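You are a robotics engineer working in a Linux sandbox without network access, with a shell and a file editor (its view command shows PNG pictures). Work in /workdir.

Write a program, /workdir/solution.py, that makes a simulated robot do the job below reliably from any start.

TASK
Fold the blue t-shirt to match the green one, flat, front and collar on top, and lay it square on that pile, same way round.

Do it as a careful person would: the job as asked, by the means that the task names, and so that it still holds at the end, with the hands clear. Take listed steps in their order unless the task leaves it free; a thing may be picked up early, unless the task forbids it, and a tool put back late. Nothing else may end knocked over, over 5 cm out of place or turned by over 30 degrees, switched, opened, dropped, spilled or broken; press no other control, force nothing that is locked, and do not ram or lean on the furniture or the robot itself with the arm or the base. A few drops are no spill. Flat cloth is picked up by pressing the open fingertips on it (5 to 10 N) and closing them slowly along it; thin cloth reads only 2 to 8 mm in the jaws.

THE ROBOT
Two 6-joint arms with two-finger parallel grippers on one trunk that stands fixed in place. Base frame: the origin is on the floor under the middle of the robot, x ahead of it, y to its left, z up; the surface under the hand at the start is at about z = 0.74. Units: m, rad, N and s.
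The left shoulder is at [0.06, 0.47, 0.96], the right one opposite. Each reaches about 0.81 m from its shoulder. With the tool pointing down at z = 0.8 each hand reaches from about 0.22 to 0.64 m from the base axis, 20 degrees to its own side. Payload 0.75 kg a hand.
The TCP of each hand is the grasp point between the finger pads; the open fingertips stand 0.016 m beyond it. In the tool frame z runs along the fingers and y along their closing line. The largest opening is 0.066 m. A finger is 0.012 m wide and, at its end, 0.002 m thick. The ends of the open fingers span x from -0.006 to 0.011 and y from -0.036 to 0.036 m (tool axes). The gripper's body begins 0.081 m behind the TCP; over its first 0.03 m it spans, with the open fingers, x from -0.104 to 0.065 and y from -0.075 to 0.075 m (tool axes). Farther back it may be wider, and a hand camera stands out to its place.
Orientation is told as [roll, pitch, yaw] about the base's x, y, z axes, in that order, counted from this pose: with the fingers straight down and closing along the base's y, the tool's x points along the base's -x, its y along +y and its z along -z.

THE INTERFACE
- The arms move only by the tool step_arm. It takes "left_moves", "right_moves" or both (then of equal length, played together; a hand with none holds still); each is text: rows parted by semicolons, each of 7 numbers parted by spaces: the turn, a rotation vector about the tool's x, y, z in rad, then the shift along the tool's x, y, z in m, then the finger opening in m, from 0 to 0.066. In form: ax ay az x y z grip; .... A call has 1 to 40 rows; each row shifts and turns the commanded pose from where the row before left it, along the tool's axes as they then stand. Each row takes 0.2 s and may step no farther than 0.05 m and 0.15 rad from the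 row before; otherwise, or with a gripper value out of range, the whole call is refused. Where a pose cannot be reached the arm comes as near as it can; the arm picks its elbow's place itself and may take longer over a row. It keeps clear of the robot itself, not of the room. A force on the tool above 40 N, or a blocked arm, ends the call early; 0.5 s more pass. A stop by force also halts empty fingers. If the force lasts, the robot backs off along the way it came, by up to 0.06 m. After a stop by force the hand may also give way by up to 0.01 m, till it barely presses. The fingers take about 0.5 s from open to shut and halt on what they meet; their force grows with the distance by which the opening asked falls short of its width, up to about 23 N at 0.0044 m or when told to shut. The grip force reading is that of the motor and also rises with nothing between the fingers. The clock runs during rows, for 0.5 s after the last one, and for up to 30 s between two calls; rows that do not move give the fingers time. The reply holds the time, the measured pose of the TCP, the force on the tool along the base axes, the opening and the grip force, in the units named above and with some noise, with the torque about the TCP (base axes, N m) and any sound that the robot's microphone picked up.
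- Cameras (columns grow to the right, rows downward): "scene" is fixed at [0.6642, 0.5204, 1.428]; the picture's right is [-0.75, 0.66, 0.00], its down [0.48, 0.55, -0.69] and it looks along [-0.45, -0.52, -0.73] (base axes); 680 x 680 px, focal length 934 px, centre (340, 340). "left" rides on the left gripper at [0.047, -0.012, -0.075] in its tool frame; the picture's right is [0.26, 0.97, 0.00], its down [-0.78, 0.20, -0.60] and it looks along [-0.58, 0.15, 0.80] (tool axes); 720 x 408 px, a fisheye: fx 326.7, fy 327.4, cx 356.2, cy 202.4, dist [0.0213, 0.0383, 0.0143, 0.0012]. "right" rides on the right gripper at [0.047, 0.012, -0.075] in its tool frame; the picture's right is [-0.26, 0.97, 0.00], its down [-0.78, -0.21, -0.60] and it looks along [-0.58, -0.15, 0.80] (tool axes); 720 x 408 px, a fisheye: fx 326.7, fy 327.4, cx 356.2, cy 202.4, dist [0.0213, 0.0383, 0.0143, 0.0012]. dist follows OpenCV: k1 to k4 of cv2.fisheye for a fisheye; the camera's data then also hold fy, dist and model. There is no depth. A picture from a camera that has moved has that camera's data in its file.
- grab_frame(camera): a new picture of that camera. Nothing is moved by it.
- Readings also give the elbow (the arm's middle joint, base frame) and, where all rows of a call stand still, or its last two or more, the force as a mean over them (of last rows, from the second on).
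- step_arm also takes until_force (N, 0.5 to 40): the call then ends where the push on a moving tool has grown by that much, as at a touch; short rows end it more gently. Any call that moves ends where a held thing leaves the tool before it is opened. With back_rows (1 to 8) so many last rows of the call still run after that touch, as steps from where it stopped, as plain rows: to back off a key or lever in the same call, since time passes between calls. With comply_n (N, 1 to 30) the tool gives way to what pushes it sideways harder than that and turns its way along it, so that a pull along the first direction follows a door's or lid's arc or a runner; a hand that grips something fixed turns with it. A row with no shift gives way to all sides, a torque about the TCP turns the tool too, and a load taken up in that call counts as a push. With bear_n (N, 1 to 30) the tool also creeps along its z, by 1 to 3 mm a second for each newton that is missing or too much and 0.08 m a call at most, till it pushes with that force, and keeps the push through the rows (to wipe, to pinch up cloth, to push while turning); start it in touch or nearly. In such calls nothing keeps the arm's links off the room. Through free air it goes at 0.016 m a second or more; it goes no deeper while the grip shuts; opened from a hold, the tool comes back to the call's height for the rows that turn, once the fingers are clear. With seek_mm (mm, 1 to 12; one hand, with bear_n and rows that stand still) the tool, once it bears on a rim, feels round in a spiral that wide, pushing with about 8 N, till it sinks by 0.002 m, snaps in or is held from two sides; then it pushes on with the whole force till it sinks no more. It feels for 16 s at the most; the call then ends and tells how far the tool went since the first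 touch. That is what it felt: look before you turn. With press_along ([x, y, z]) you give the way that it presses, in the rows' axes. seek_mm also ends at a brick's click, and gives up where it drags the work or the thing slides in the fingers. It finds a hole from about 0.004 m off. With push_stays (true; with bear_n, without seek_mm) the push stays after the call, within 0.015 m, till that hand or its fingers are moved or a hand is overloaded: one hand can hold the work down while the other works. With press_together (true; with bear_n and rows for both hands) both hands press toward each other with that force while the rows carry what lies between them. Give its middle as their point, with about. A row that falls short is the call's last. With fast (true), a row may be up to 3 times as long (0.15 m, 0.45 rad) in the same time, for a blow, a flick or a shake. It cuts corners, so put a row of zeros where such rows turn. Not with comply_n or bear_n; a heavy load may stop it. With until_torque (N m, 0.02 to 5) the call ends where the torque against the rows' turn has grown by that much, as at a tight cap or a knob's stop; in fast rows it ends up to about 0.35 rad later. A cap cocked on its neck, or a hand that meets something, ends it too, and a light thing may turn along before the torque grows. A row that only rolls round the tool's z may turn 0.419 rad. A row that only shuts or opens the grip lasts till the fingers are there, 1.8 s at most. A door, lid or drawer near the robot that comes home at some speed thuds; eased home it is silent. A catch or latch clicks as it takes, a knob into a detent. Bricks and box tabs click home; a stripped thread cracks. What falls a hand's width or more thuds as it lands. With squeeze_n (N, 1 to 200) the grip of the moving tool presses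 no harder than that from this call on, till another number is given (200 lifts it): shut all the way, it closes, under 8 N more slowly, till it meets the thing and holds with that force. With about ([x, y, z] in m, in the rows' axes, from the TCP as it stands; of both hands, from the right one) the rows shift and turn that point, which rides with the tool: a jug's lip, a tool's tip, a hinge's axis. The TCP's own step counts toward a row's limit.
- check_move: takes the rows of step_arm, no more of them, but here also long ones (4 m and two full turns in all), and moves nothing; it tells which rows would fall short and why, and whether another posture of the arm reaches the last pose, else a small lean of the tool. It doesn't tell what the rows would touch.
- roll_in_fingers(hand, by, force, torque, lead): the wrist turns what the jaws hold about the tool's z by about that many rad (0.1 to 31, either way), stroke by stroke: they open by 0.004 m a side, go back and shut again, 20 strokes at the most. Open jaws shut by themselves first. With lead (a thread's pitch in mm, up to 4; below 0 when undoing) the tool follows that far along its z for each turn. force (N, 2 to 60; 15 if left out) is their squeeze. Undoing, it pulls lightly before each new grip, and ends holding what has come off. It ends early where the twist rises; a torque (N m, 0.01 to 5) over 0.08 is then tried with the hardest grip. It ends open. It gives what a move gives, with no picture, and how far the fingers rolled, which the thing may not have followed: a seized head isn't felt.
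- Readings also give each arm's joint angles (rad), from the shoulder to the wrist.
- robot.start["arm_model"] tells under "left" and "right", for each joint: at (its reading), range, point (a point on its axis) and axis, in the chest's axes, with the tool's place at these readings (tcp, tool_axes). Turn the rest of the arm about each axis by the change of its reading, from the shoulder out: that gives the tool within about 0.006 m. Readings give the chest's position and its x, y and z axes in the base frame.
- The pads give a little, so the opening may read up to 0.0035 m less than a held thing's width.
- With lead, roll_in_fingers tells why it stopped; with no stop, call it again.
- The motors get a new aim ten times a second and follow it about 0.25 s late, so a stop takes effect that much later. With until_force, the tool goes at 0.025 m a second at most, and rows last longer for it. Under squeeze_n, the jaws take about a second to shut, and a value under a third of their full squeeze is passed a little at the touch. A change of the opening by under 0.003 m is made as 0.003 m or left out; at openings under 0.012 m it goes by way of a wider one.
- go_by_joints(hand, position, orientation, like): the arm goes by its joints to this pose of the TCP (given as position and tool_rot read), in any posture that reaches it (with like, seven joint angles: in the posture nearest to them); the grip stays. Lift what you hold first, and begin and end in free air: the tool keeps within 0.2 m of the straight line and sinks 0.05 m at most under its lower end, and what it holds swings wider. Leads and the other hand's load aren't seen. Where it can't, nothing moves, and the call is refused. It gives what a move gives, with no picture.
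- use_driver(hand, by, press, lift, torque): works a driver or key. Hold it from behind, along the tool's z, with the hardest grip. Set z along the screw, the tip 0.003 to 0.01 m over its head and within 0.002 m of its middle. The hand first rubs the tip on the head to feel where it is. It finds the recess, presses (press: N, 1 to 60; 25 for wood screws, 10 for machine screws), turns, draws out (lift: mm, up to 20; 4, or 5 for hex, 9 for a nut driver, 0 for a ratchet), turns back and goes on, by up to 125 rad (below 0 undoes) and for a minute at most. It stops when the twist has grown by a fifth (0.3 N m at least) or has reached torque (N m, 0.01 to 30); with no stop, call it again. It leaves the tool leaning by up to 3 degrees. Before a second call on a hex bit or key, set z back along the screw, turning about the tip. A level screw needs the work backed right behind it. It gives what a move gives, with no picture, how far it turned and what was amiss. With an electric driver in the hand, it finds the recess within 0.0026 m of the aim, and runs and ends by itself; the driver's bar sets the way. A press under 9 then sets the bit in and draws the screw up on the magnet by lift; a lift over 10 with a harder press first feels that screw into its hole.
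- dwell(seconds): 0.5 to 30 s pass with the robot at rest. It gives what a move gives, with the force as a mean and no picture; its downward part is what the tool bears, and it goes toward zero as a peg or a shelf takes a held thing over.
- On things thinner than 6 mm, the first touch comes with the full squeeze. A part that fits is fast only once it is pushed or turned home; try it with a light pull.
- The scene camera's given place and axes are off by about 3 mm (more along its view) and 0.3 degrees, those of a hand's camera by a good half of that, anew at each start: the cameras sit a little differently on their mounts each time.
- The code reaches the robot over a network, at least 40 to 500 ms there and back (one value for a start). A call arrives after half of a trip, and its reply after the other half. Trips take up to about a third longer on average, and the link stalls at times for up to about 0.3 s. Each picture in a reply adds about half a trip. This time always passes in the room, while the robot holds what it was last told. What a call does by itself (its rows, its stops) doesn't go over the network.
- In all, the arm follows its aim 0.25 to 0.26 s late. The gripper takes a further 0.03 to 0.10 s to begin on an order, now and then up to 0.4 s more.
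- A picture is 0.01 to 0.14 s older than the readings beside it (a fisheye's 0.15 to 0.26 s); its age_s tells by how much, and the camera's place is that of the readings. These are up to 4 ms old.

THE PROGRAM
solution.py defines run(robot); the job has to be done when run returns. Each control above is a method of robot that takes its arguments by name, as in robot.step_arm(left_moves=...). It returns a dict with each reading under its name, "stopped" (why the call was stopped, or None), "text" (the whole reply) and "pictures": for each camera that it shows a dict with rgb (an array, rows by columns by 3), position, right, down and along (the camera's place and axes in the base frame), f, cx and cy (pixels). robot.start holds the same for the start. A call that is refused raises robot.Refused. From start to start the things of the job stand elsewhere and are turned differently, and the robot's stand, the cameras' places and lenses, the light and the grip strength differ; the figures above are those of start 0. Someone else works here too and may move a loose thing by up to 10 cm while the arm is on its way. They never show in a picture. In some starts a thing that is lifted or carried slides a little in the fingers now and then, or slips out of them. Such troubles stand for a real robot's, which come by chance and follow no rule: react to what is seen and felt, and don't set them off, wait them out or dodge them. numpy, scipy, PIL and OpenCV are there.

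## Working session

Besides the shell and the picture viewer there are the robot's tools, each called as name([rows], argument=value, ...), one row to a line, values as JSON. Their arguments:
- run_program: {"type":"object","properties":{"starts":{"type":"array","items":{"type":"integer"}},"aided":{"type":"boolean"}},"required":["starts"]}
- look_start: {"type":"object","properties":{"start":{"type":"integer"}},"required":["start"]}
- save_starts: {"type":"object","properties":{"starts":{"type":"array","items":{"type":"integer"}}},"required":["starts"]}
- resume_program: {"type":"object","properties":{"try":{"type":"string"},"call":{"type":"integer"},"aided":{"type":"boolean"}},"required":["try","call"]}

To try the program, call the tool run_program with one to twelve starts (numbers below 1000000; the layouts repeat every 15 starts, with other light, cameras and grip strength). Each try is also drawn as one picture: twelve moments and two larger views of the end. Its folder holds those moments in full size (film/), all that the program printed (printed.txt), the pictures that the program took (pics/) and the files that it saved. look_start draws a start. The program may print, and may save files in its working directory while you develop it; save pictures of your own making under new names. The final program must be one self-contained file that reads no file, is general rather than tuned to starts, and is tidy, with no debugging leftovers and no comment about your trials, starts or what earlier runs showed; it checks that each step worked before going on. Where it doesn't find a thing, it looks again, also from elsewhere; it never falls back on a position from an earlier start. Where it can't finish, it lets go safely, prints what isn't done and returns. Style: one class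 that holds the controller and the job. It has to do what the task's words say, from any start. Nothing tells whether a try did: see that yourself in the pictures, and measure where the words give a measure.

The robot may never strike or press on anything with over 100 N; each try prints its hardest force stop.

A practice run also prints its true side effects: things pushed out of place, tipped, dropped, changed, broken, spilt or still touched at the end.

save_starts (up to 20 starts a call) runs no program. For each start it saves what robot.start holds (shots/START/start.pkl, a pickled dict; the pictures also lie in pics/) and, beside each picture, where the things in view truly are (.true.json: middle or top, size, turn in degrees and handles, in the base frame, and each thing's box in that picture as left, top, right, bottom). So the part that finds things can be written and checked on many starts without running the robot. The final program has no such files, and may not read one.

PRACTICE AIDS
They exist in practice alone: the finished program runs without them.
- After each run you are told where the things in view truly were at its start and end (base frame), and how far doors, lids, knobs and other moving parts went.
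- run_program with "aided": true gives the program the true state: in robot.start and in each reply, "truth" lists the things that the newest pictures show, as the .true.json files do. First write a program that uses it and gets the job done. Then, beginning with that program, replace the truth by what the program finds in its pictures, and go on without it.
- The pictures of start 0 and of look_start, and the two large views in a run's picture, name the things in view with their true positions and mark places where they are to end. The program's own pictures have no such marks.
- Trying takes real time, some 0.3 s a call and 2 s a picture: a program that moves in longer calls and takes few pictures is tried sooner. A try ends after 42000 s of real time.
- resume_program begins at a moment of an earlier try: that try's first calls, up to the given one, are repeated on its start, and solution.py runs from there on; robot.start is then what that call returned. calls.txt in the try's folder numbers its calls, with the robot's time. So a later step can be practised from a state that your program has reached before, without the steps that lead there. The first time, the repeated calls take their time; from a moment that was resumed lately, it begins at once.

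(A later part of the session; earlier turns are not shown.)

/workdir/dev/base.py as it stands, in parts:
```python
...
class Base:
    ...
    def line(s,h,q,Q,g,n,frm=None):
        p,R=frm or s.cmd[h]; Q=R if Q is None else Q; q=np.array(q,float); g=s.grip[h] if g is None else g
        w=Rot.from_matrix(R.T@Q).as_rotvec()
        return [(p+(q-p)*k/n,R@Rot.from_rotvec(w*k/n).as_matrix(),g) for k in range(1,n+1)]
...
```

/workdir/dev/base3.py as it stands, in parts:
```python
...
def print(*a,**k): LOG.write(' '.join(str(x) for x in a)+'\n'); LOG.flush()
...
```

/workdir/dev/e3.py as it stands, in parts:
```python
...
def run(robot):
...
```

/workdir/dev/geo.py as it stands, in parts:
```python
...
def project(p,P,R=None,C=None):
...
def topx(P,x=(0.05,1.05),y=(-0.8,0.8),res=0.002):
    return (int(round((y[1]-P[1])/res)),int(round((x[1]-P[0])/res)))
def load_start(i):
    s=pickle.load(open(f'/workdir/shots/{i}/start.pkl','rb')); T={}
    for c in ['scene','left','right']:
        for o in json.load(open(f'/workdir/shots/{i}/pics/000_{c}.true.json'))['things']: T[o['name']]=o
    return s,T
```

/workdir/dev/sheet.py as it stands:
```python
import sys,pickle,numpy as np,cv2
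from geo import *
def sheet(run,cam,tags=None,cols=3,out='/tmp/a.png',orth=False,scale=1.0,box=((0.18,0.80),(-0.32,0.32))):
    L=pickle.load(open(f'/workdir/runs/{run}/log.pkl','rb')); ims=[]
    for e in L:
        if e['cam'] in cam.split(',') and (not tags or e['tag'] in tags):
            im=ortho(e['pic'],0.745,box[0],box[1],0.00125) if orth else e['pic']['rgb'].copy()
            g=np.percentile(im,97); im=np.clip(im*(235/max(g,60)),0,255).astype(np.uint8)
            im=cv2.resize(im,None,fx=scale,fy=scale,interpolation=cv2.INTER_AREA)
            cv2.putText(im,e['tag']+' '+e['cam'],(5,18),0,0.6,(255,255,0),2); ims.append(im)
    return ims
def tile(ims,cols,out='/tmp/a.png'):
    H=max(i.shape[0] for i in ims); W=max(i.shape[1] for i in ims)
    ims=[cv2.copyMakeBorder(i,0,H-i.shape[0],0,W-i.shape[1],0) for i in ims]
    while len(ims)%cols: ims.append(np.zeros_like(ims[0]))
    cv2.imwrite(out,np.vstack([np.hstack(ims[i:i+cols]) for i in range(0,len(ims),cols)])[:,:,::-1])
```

View /tmp/a.png

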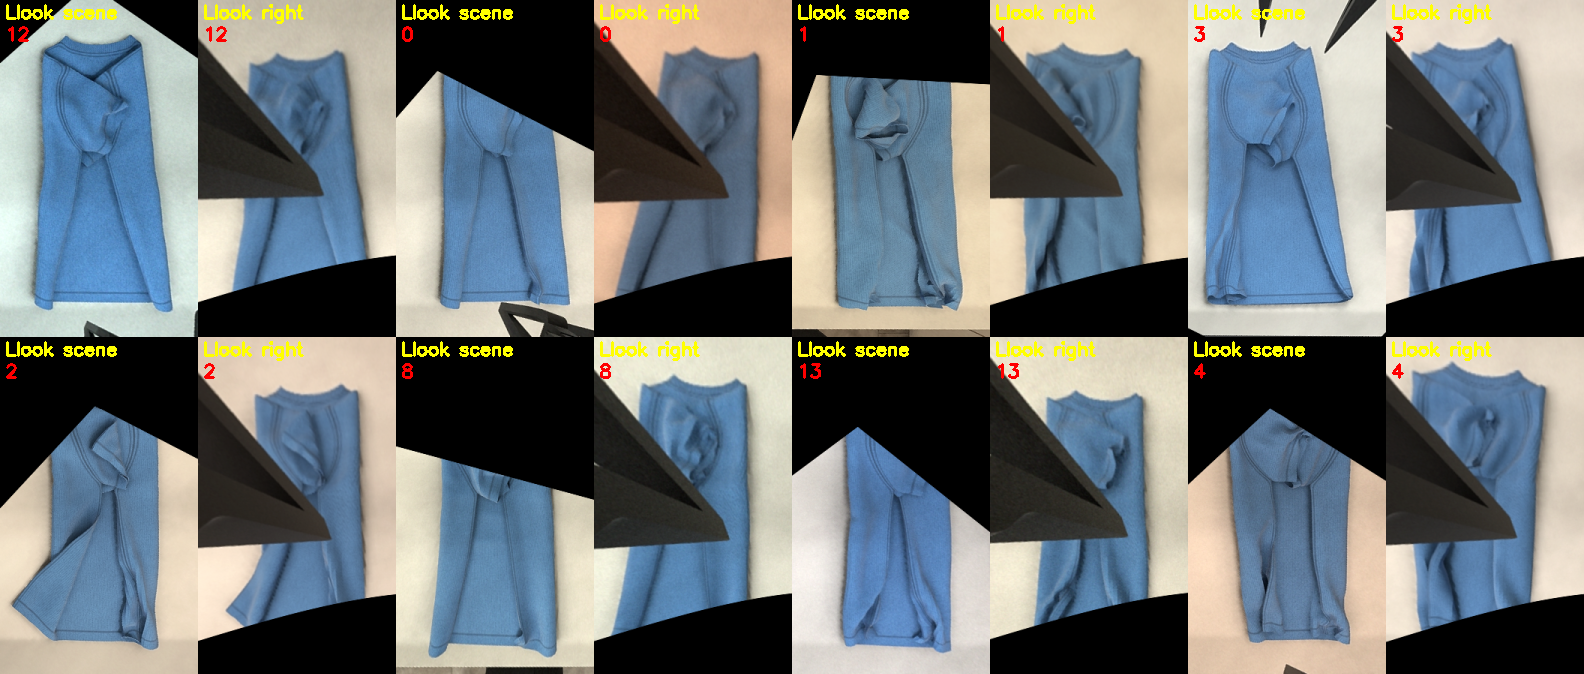

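```bash
cd /workdir/dev; rm /tmp/a.png; python3 -c "
from sheet import *
ims=[]
def crop(run,tag,cam,P,half):
    L=pickle.load(open(f'/workdir/runs/{run}/log.pkl','rb'))
    e=[e for e in L if e['tag']==tag and e['cam']==cam][0]
    if cam=='scene': c=project(e['pic'],P)
    else: c=np.array([356,250])
    im=cv2.getRectSubPix(e['pic']['rgb'],(2*half,2*half),(float(c[0]),float(c[1])))
    im=np.clip(im*(235/np.percentile(im,97)),0,255).astype(np.uint8)
    im=cv2.resize(im,(300,300),interpolation=cv2.INTER_CUBIC); cv2.putText(im,run[9:]+tag,(5,18),0,0.6,(255,255,0),2); return im
for r in ['1','13','4']:
    r='004_start'+r
    ims+=[crop(r,'Rshut','left',None,150),crop(r,'Rdrag','scene',[0.33,-0.12,0.76],90),crop(r,'Rdown','left',None,150),crop(r,'Rlook','scene',[0.33,-0.06,0.75],90),crop(r,'Llook','scene',[0.36,0.03,0.75],150)]
tile(ims,5)
"
```

```text
(no output)
```

View /tmp/a.png

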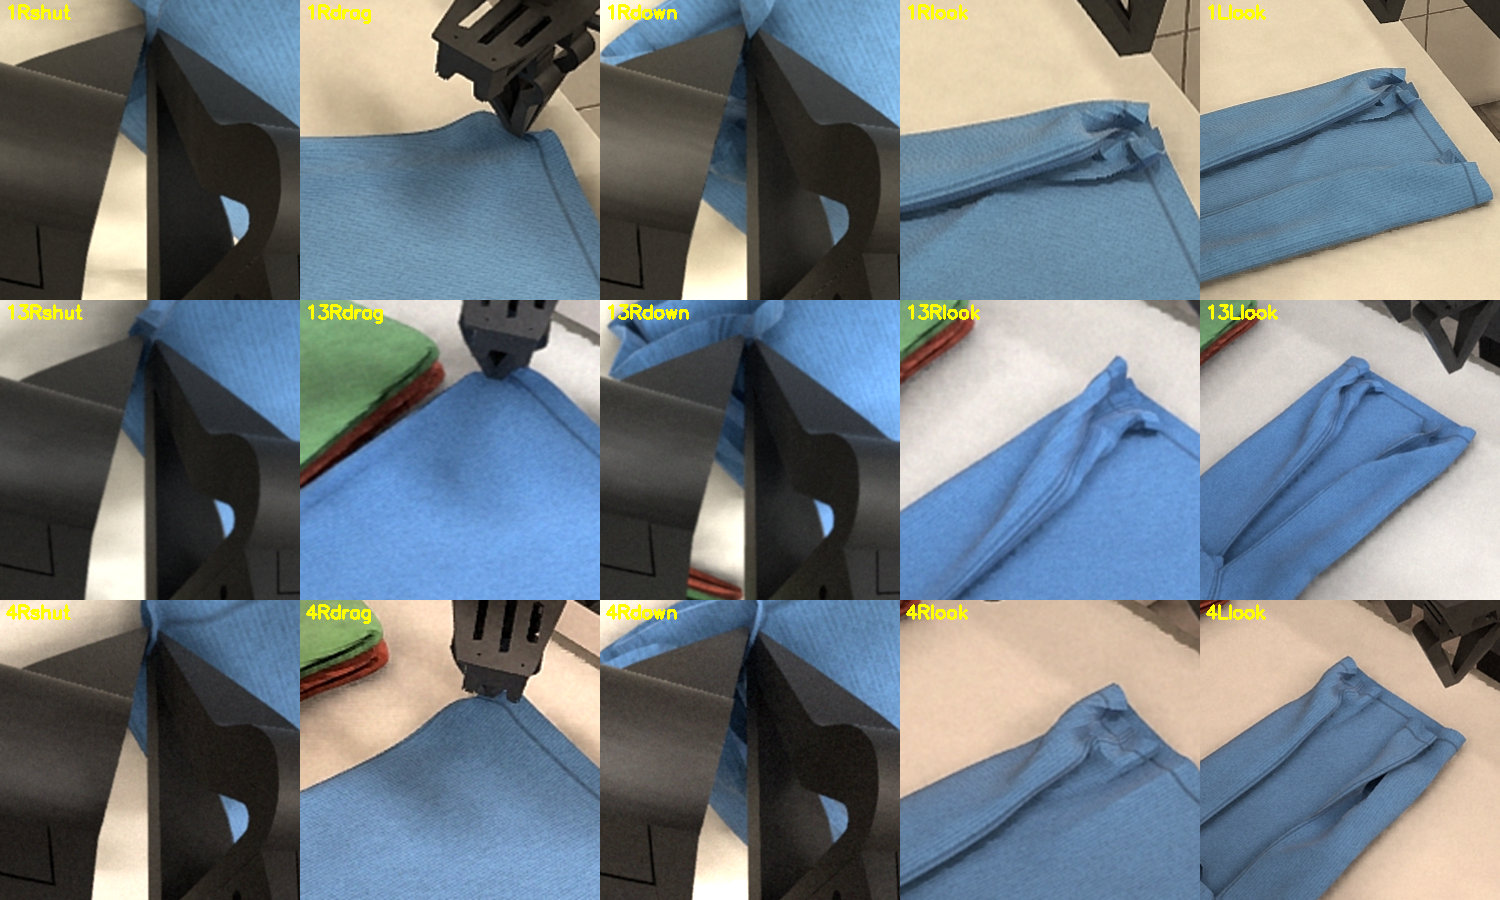

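save_starts(starts=[15,16,17,18,19,20,21,22,23,24,25,26,27,28,29])

```text
shots/15: start.pkl, pics/000_scene.true.json, pics/000_right.true.json, pics/000_left.true.json
shots/16: start.pkl, pics/000_scene.true.json, pics/000_right.true.json, pics/000_left.true.json
shots/17: start.pkl, pics/000_scene.true.json, pics/000_right.true.json, pics/000_left.true.json
shots/18: start.pkl, pics/000_scene.true.json, pics/000_right.true.json, pics/000_left.true.json
shots/19: start.pkl, pics/000_scene.true.json, pics/000_right.true.json, pics/000_left.true.json
shots/20: start.pkl, pics/000_scene.true.json, pics/000_right.true.json, pics/000_left.true.json
shots/21: start.pkl, pics/000_scene.true.json, pics/000_right.true.json, pics/000_left.true.json
shots/22: start.pkl, pics/000_scene.true.json, pics/000_right.true.json, pics/000_left.true.json
shots/23: start.pkl, pics/000_scene.true.json, pics/000_right.true.json, pics/000_left.true.json
shots/24: start.pkl, pics/000_scene.true.json, pics/000_right.true.json, pics/000_left.true.json
shots/25: start.pkl, pics/000_scene.true.json, pics/000_right.true.json, pics/000_left.true.json
shots/26: start.pkl, pics/000_scene.true.json, pics/000_right.true.json, pics/000_left.true.json
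shots/27: start.pkl, pics/000_scene.true.json, pics/000_right.true.json, pics/000_left.true.json
shots/28: start.pkl, pics/000_scene.true.json, pics/000_right.true.json, pics/000_left.true.json
shots/29: start.pkl, pics/000_scene.true.json, pics/000_right.true.json, pics/000_left.true.json
```

```bash
cd /workdir/dev; rm /tmp/a.png; python3 -c "
from geo import *
box=((0.1,0.9),(-0.7,0.7)); res=0.002
X,Y=np.meshgrid(np.arange(0.9,0.1,-res),np.arange(0.7,-0.7,-res),indexing='ij'); cnt=np.zeros(X.shape)
for i in range(30):
    s,T=load_start(i); p=s['pictures']['scene']
    uv=project(p,np.stack([X,Y,np.full_like(X,0.742)],-1)); cnt+=((uv>=0)&(uv<680)).all(-1)
    g=T.get('folded green t-shirt'); b=T['blue t-shirt']; c=np.array(b['own_corners'])
    print(i,np.round(p['position'],2),round(p['f']),s['left_position'][1],np.round((c[0]+c[1])[:2]/2,3),round(np.linalg.norm(c[0]-c[1]),3),g and (g['centre'][:2],g['yaw']+90,g['size']))
im=cv2.applyColorMap((cnt/30*255).astype(np.uint8),cv2.COLORMAP_JET)
for x in np.arange(0.2,0.9,0.1): cv2.line(im,topx((x,0.7),*box),topx((x,-0.7),*box),(255,255,255),1); cv2.putText(im,'%.1f'%x,topx((x,0.69),*box),0,0.4,(255,255,255))
for y in np.arange(-0.6,0.7,0.2): cv2.line(im,topx((0.1,y),*box),topx((0.9,y),*box),(255,255,255),1); cv2.putText(im,'%.1f'%y,topx((0.11,y),*box),0,0.4,(255,255,255))
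cv2.imwrite('/tmp/a.png',im)
"
```

```text
0 [0.66 0.52 1.43] 934 0.3821 [0.294 0.208] 0.333 ([0.499, -0.256], 7.0, [0.189, 0.229, 0.021])
1 [0.58 0.61 1.26] 934 0.2256 [0.299 0.064] 0.333 ([0.572, -0.359], -22.0, [0.189, 0.229, 0.021])
2 [0.73 0.46 1.36] 934 0.2633 [0.302 0.157] 0.333 ([0.411, -0.404], 8.0, [0.189, 0.229, 0.021])
3 [-0.13  0.4   1.38] 880 0.3554 [0.204 0.199] 0.333 ([0.457, -0.265], -22.0, [0.189, 0.229, 0.021])
4 [0.73 0.47 1.4 ] 934 0.3826 [0.255 0.094] 0.333 ([0.378, -0.325], -9.0, [0.189, 0.229, 0.021])
5 [ 0.66 -0.45  1.27] 934 0.1375 [ 0.196 -0.046] 0.333 ([0.44, -0.46], 31.0, [0.189, 0.229, 0.021])
6 [0.86 0.25 1.27] 934 0.1806 [0.21  0.118] 0.332 ([0.468, -0.355], 14.0, [0.189, 0.229, 0.021])
7 [0.7  0.08 1.45] 934 0.1555 [0.2  0.08] 0.333 ([0.467, -0.42], -12.0, [0.189, 0.229, 0.021])
8 [ 0.93 -0.05  1.29] 934 0.245 [0.286 0.176] 0.333 ([0.4, -0.335], 2.0, [0.189, 0.229, 0.021])
9 [ 0.79 -0.05  1.44] 934 0.2651 [0.282 0.175] 0.333 ([0.441, -0.314], 3.0, [0.189, 0.229, 0.021])
10 [0.81 0.51 1.25] 934 0.3841 [0.231 0.235] 0.334 ([0.421, -0.257], 1.0, [0.189, 0.229, 0.021])
11 [0.86 0.27 1.31] 922 0.2657 [0.253 0.158] 0.333 ([0.454, -0.301], -19.0, [0.189, 0.229, 0.021])
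12 [0.87 0.57 1.67] 934 0.2262 [0.272 0.09 ] 0.333 ([0.514, -0.313], -2.0, [0.189, 0.229, 0.021])
13 [0.75 0.51 1.43] 934 0.4006 [0.238 0.24 ] 0.333 ([0.394, -0.259], 6.0, [0.189, 0.229, 0.021])
14 [0.73 0.28 1.41] 934 0.2509 [0.204 0.054] 0.333 ([0.456, -0.423], -15.0, [0.189, 0.229, 0.021])
15 [0.76 0.64 1.31] 934 0.4076 [0.294 0.208] 0.333 ([0.499, -0.256], 7.0, [0.189, 0.229, 0.021])
16 [ 0.85 -0.3   1.25] 934 0.2725 [0.299 0.064] 0.333 None
17 [ 0.64 -0.33  1.47] 934 0.158 [0.302 0.157] 0.333 ([0.411, -0.404], 8.0, [0.189, 0.229, 0.021])
18 [0.82 0.34 1.39] 871 0.367 [0.204 0.199] 0.333 ([0.457, -0.265], -22.0, [0.189, 0.229, 0.021])
19 [ 0.41 -0.4   1.3 ] 934 0.4064 [0.255 0.094] 0.333 ([0.378, -0.325], -9.0, [0.189, 0.229, 0.021])
20 [ 0.82 -0.12  1.31] 925 0.0802 [ 0.196 -0.046] 0.333 ([0.44, -0.46], 31.0, [0.189, 0.229, 0.021])
21 [-0.03  0.33  1.43] 934 0.2453 [0.21  0.118] 0.332 ([0.468, -0.355], 14.0, [0.189, 0.229, 0.021])
22 [0.78 0.19 1.35] 923 0.1595 [0.2  0.08] 0.333 None
23 [0.91 0.21 1.34] 934 0.3027 [0.286 0.176] 0.333 ([0.4, -0.335], 2.0, [0.189, 0.229, 0.021])
24 [0.87 0.29 1.38] 934 0.3222 [0.282 0.175] 0.333 ([0.441, -0.314], 3.0, [0.189, 0.229, 0.021])
25 [0.76 0.04 1.4 ] 934 0.3282 [0.231 0.235] 0.334 ([0.421, -0.257], 1.0, [0.189, 0.229, 0.021])
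26 [0.87 0.3  1.31] 934 0.3265 [0.253 0.158] 0.333 ([0.454, -0.301], -19.0, [0.189, 0.229, 0.021])
27 [0.85 0.63 1.65] 934 0.2661 [0.272 0.09 ] 0.333 ([0.514, -0.313], -2.0, [0.189, 0.229, 0.021])
28 [0.73 0.38 1.41] 913 0.252 [0.238 0.24 ] 0.333 ([0.394, -0.259], 6.0, [0.189, 0.229, 0.021])
29 [ 0.75 -0.31  1.29] 934 0.1937 [0.204 0.054] 0.333 None
```

View /tmp/a.png

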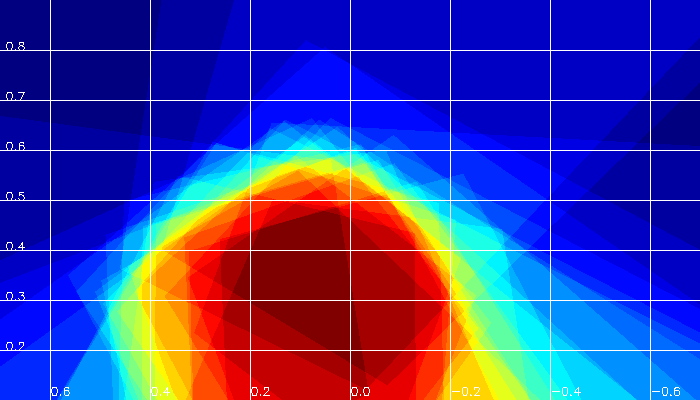

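```bash
cd /workdir; ls dev runs; python3 - <<'E'
import pickle,numpy as np
s=pickle.load(open('shots/0/start.pkl','rb'))
for h in ('left','right'):
    m=s['arm_model'][h]
    print(h,{k:v for k,v in m.items() if k!='joints'})
    for j in m.get('joints',[]): print('  ',j)
print([k for k in s])
E
```

```text
dev:
base.py
base2.py
base3.py
e1.py
e2.py
e3.py
fake.py
geo.py
log.pkl
log.txt
ov.py
sheet.py

runs:
002_start12
003_start0
003_start12
003_start6
004_start0
004_start1
004_start12
004_start13
004_start2
004_start3
004_start4
004_start8
left {'at': [0.22637, 0.13561, 0.0, 1.63921, -0.00017, 1.37672, 0.22532], 'range': [[-3.05433, 3.05433], [-1.81514, 1.22173], [0.0, 0.0], [0.03491, 3.10669], [-3.05433, 3.05433], [-1.8326, 2.19911], [-3.05433, 3.05433]], 'point': [[0.06, 0.47, -0.0481], [0.06, 0.47, 0.0], [0.06, 0.47, 0.0], [0.157, 0.4477, 0.2892], [0.3479, 0.4037, 0.2487], [0.4433, 0.3817, 0.2284], [0.4423, 0.382, 0.1237]], 'axis': [[0.0, 0.0, -1.0], [0.2244, 0.9745, 0.0], [0.0, 0.0, 0.0], [0.2244, 0.9745, 0.0], [-0.9543, 0.2198, 0.2026], [0.2245, 0.9745, 0.0002], [0.0095, -0.0024, 1.0]], 'slides': [False, False, False, False, False, False, False], 'tcp': [0.4415, 0.3822, 0.0287], 'tool_axes': [[-1.0, 0.0002, 0.0087], [0.0002, 1.0, 0.0024], [-0.0087, 0.0024, -1.0]]}
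right {'at': [1.07826, 0.45361, 0.0, 1.31092, 0.00314, 1.39225, 1.07669], 'range': [[-3.05433, 3.05433], [-1.81514, 1.22173], [0.0, 0.0], [0.03491, 3.10669], [-3.05433, 3.05433], [-1.8326, 2.19911], [-3.05433, 3.05433]], 'point': [[0.06, -0.47, -0.048], [0.06, -0.47, 0.0], [0.06, -0.47, 0.0], [0.1475, -0.307, 0.2436], [0.2403, -0.1341, 0.205], [0.2867, -0.0476, 0.1858], [0.2856, -0.0488, 0.0811]], 'axis': [[0.0, 0.0, 1.0], [-0.8811, 0.4728, 0.0], [0.0, 0.0, 0.0], [-0.8811, 0.4728, 0.0], [0.464, 0.8647, -0.1926], [-0.8809, 0.4734, 0.0031], [-0.01, -0.0119, -0.9999]], 'slides': [False, False, False, False, False, False, False], 'tcp': [0.2848, -0.05, -0.0139], 'tool_axes': [[-1.0, -0.0001, 0.0092], [-0.0002, 0.9999, -0.0119], [-0.0092, -0.0119, -0.9999]]}
['stopped', 'text', 'time_s', 'left_position', 'left_tool_rot', 'left_ft_force', 'left_ft_torque', 'left_opening', 'left_grasp_force', 'left_joint angles', 'left_elbow', 'right_position', 'right_tool_rot', 'right_ft_force', 'right_ft_torque', 'right_opening', 'right_grasp_force', 'right_joint angles', 'right_elbow', 'chest position', 'chest axes', 'pictures', 'arm_model']
```

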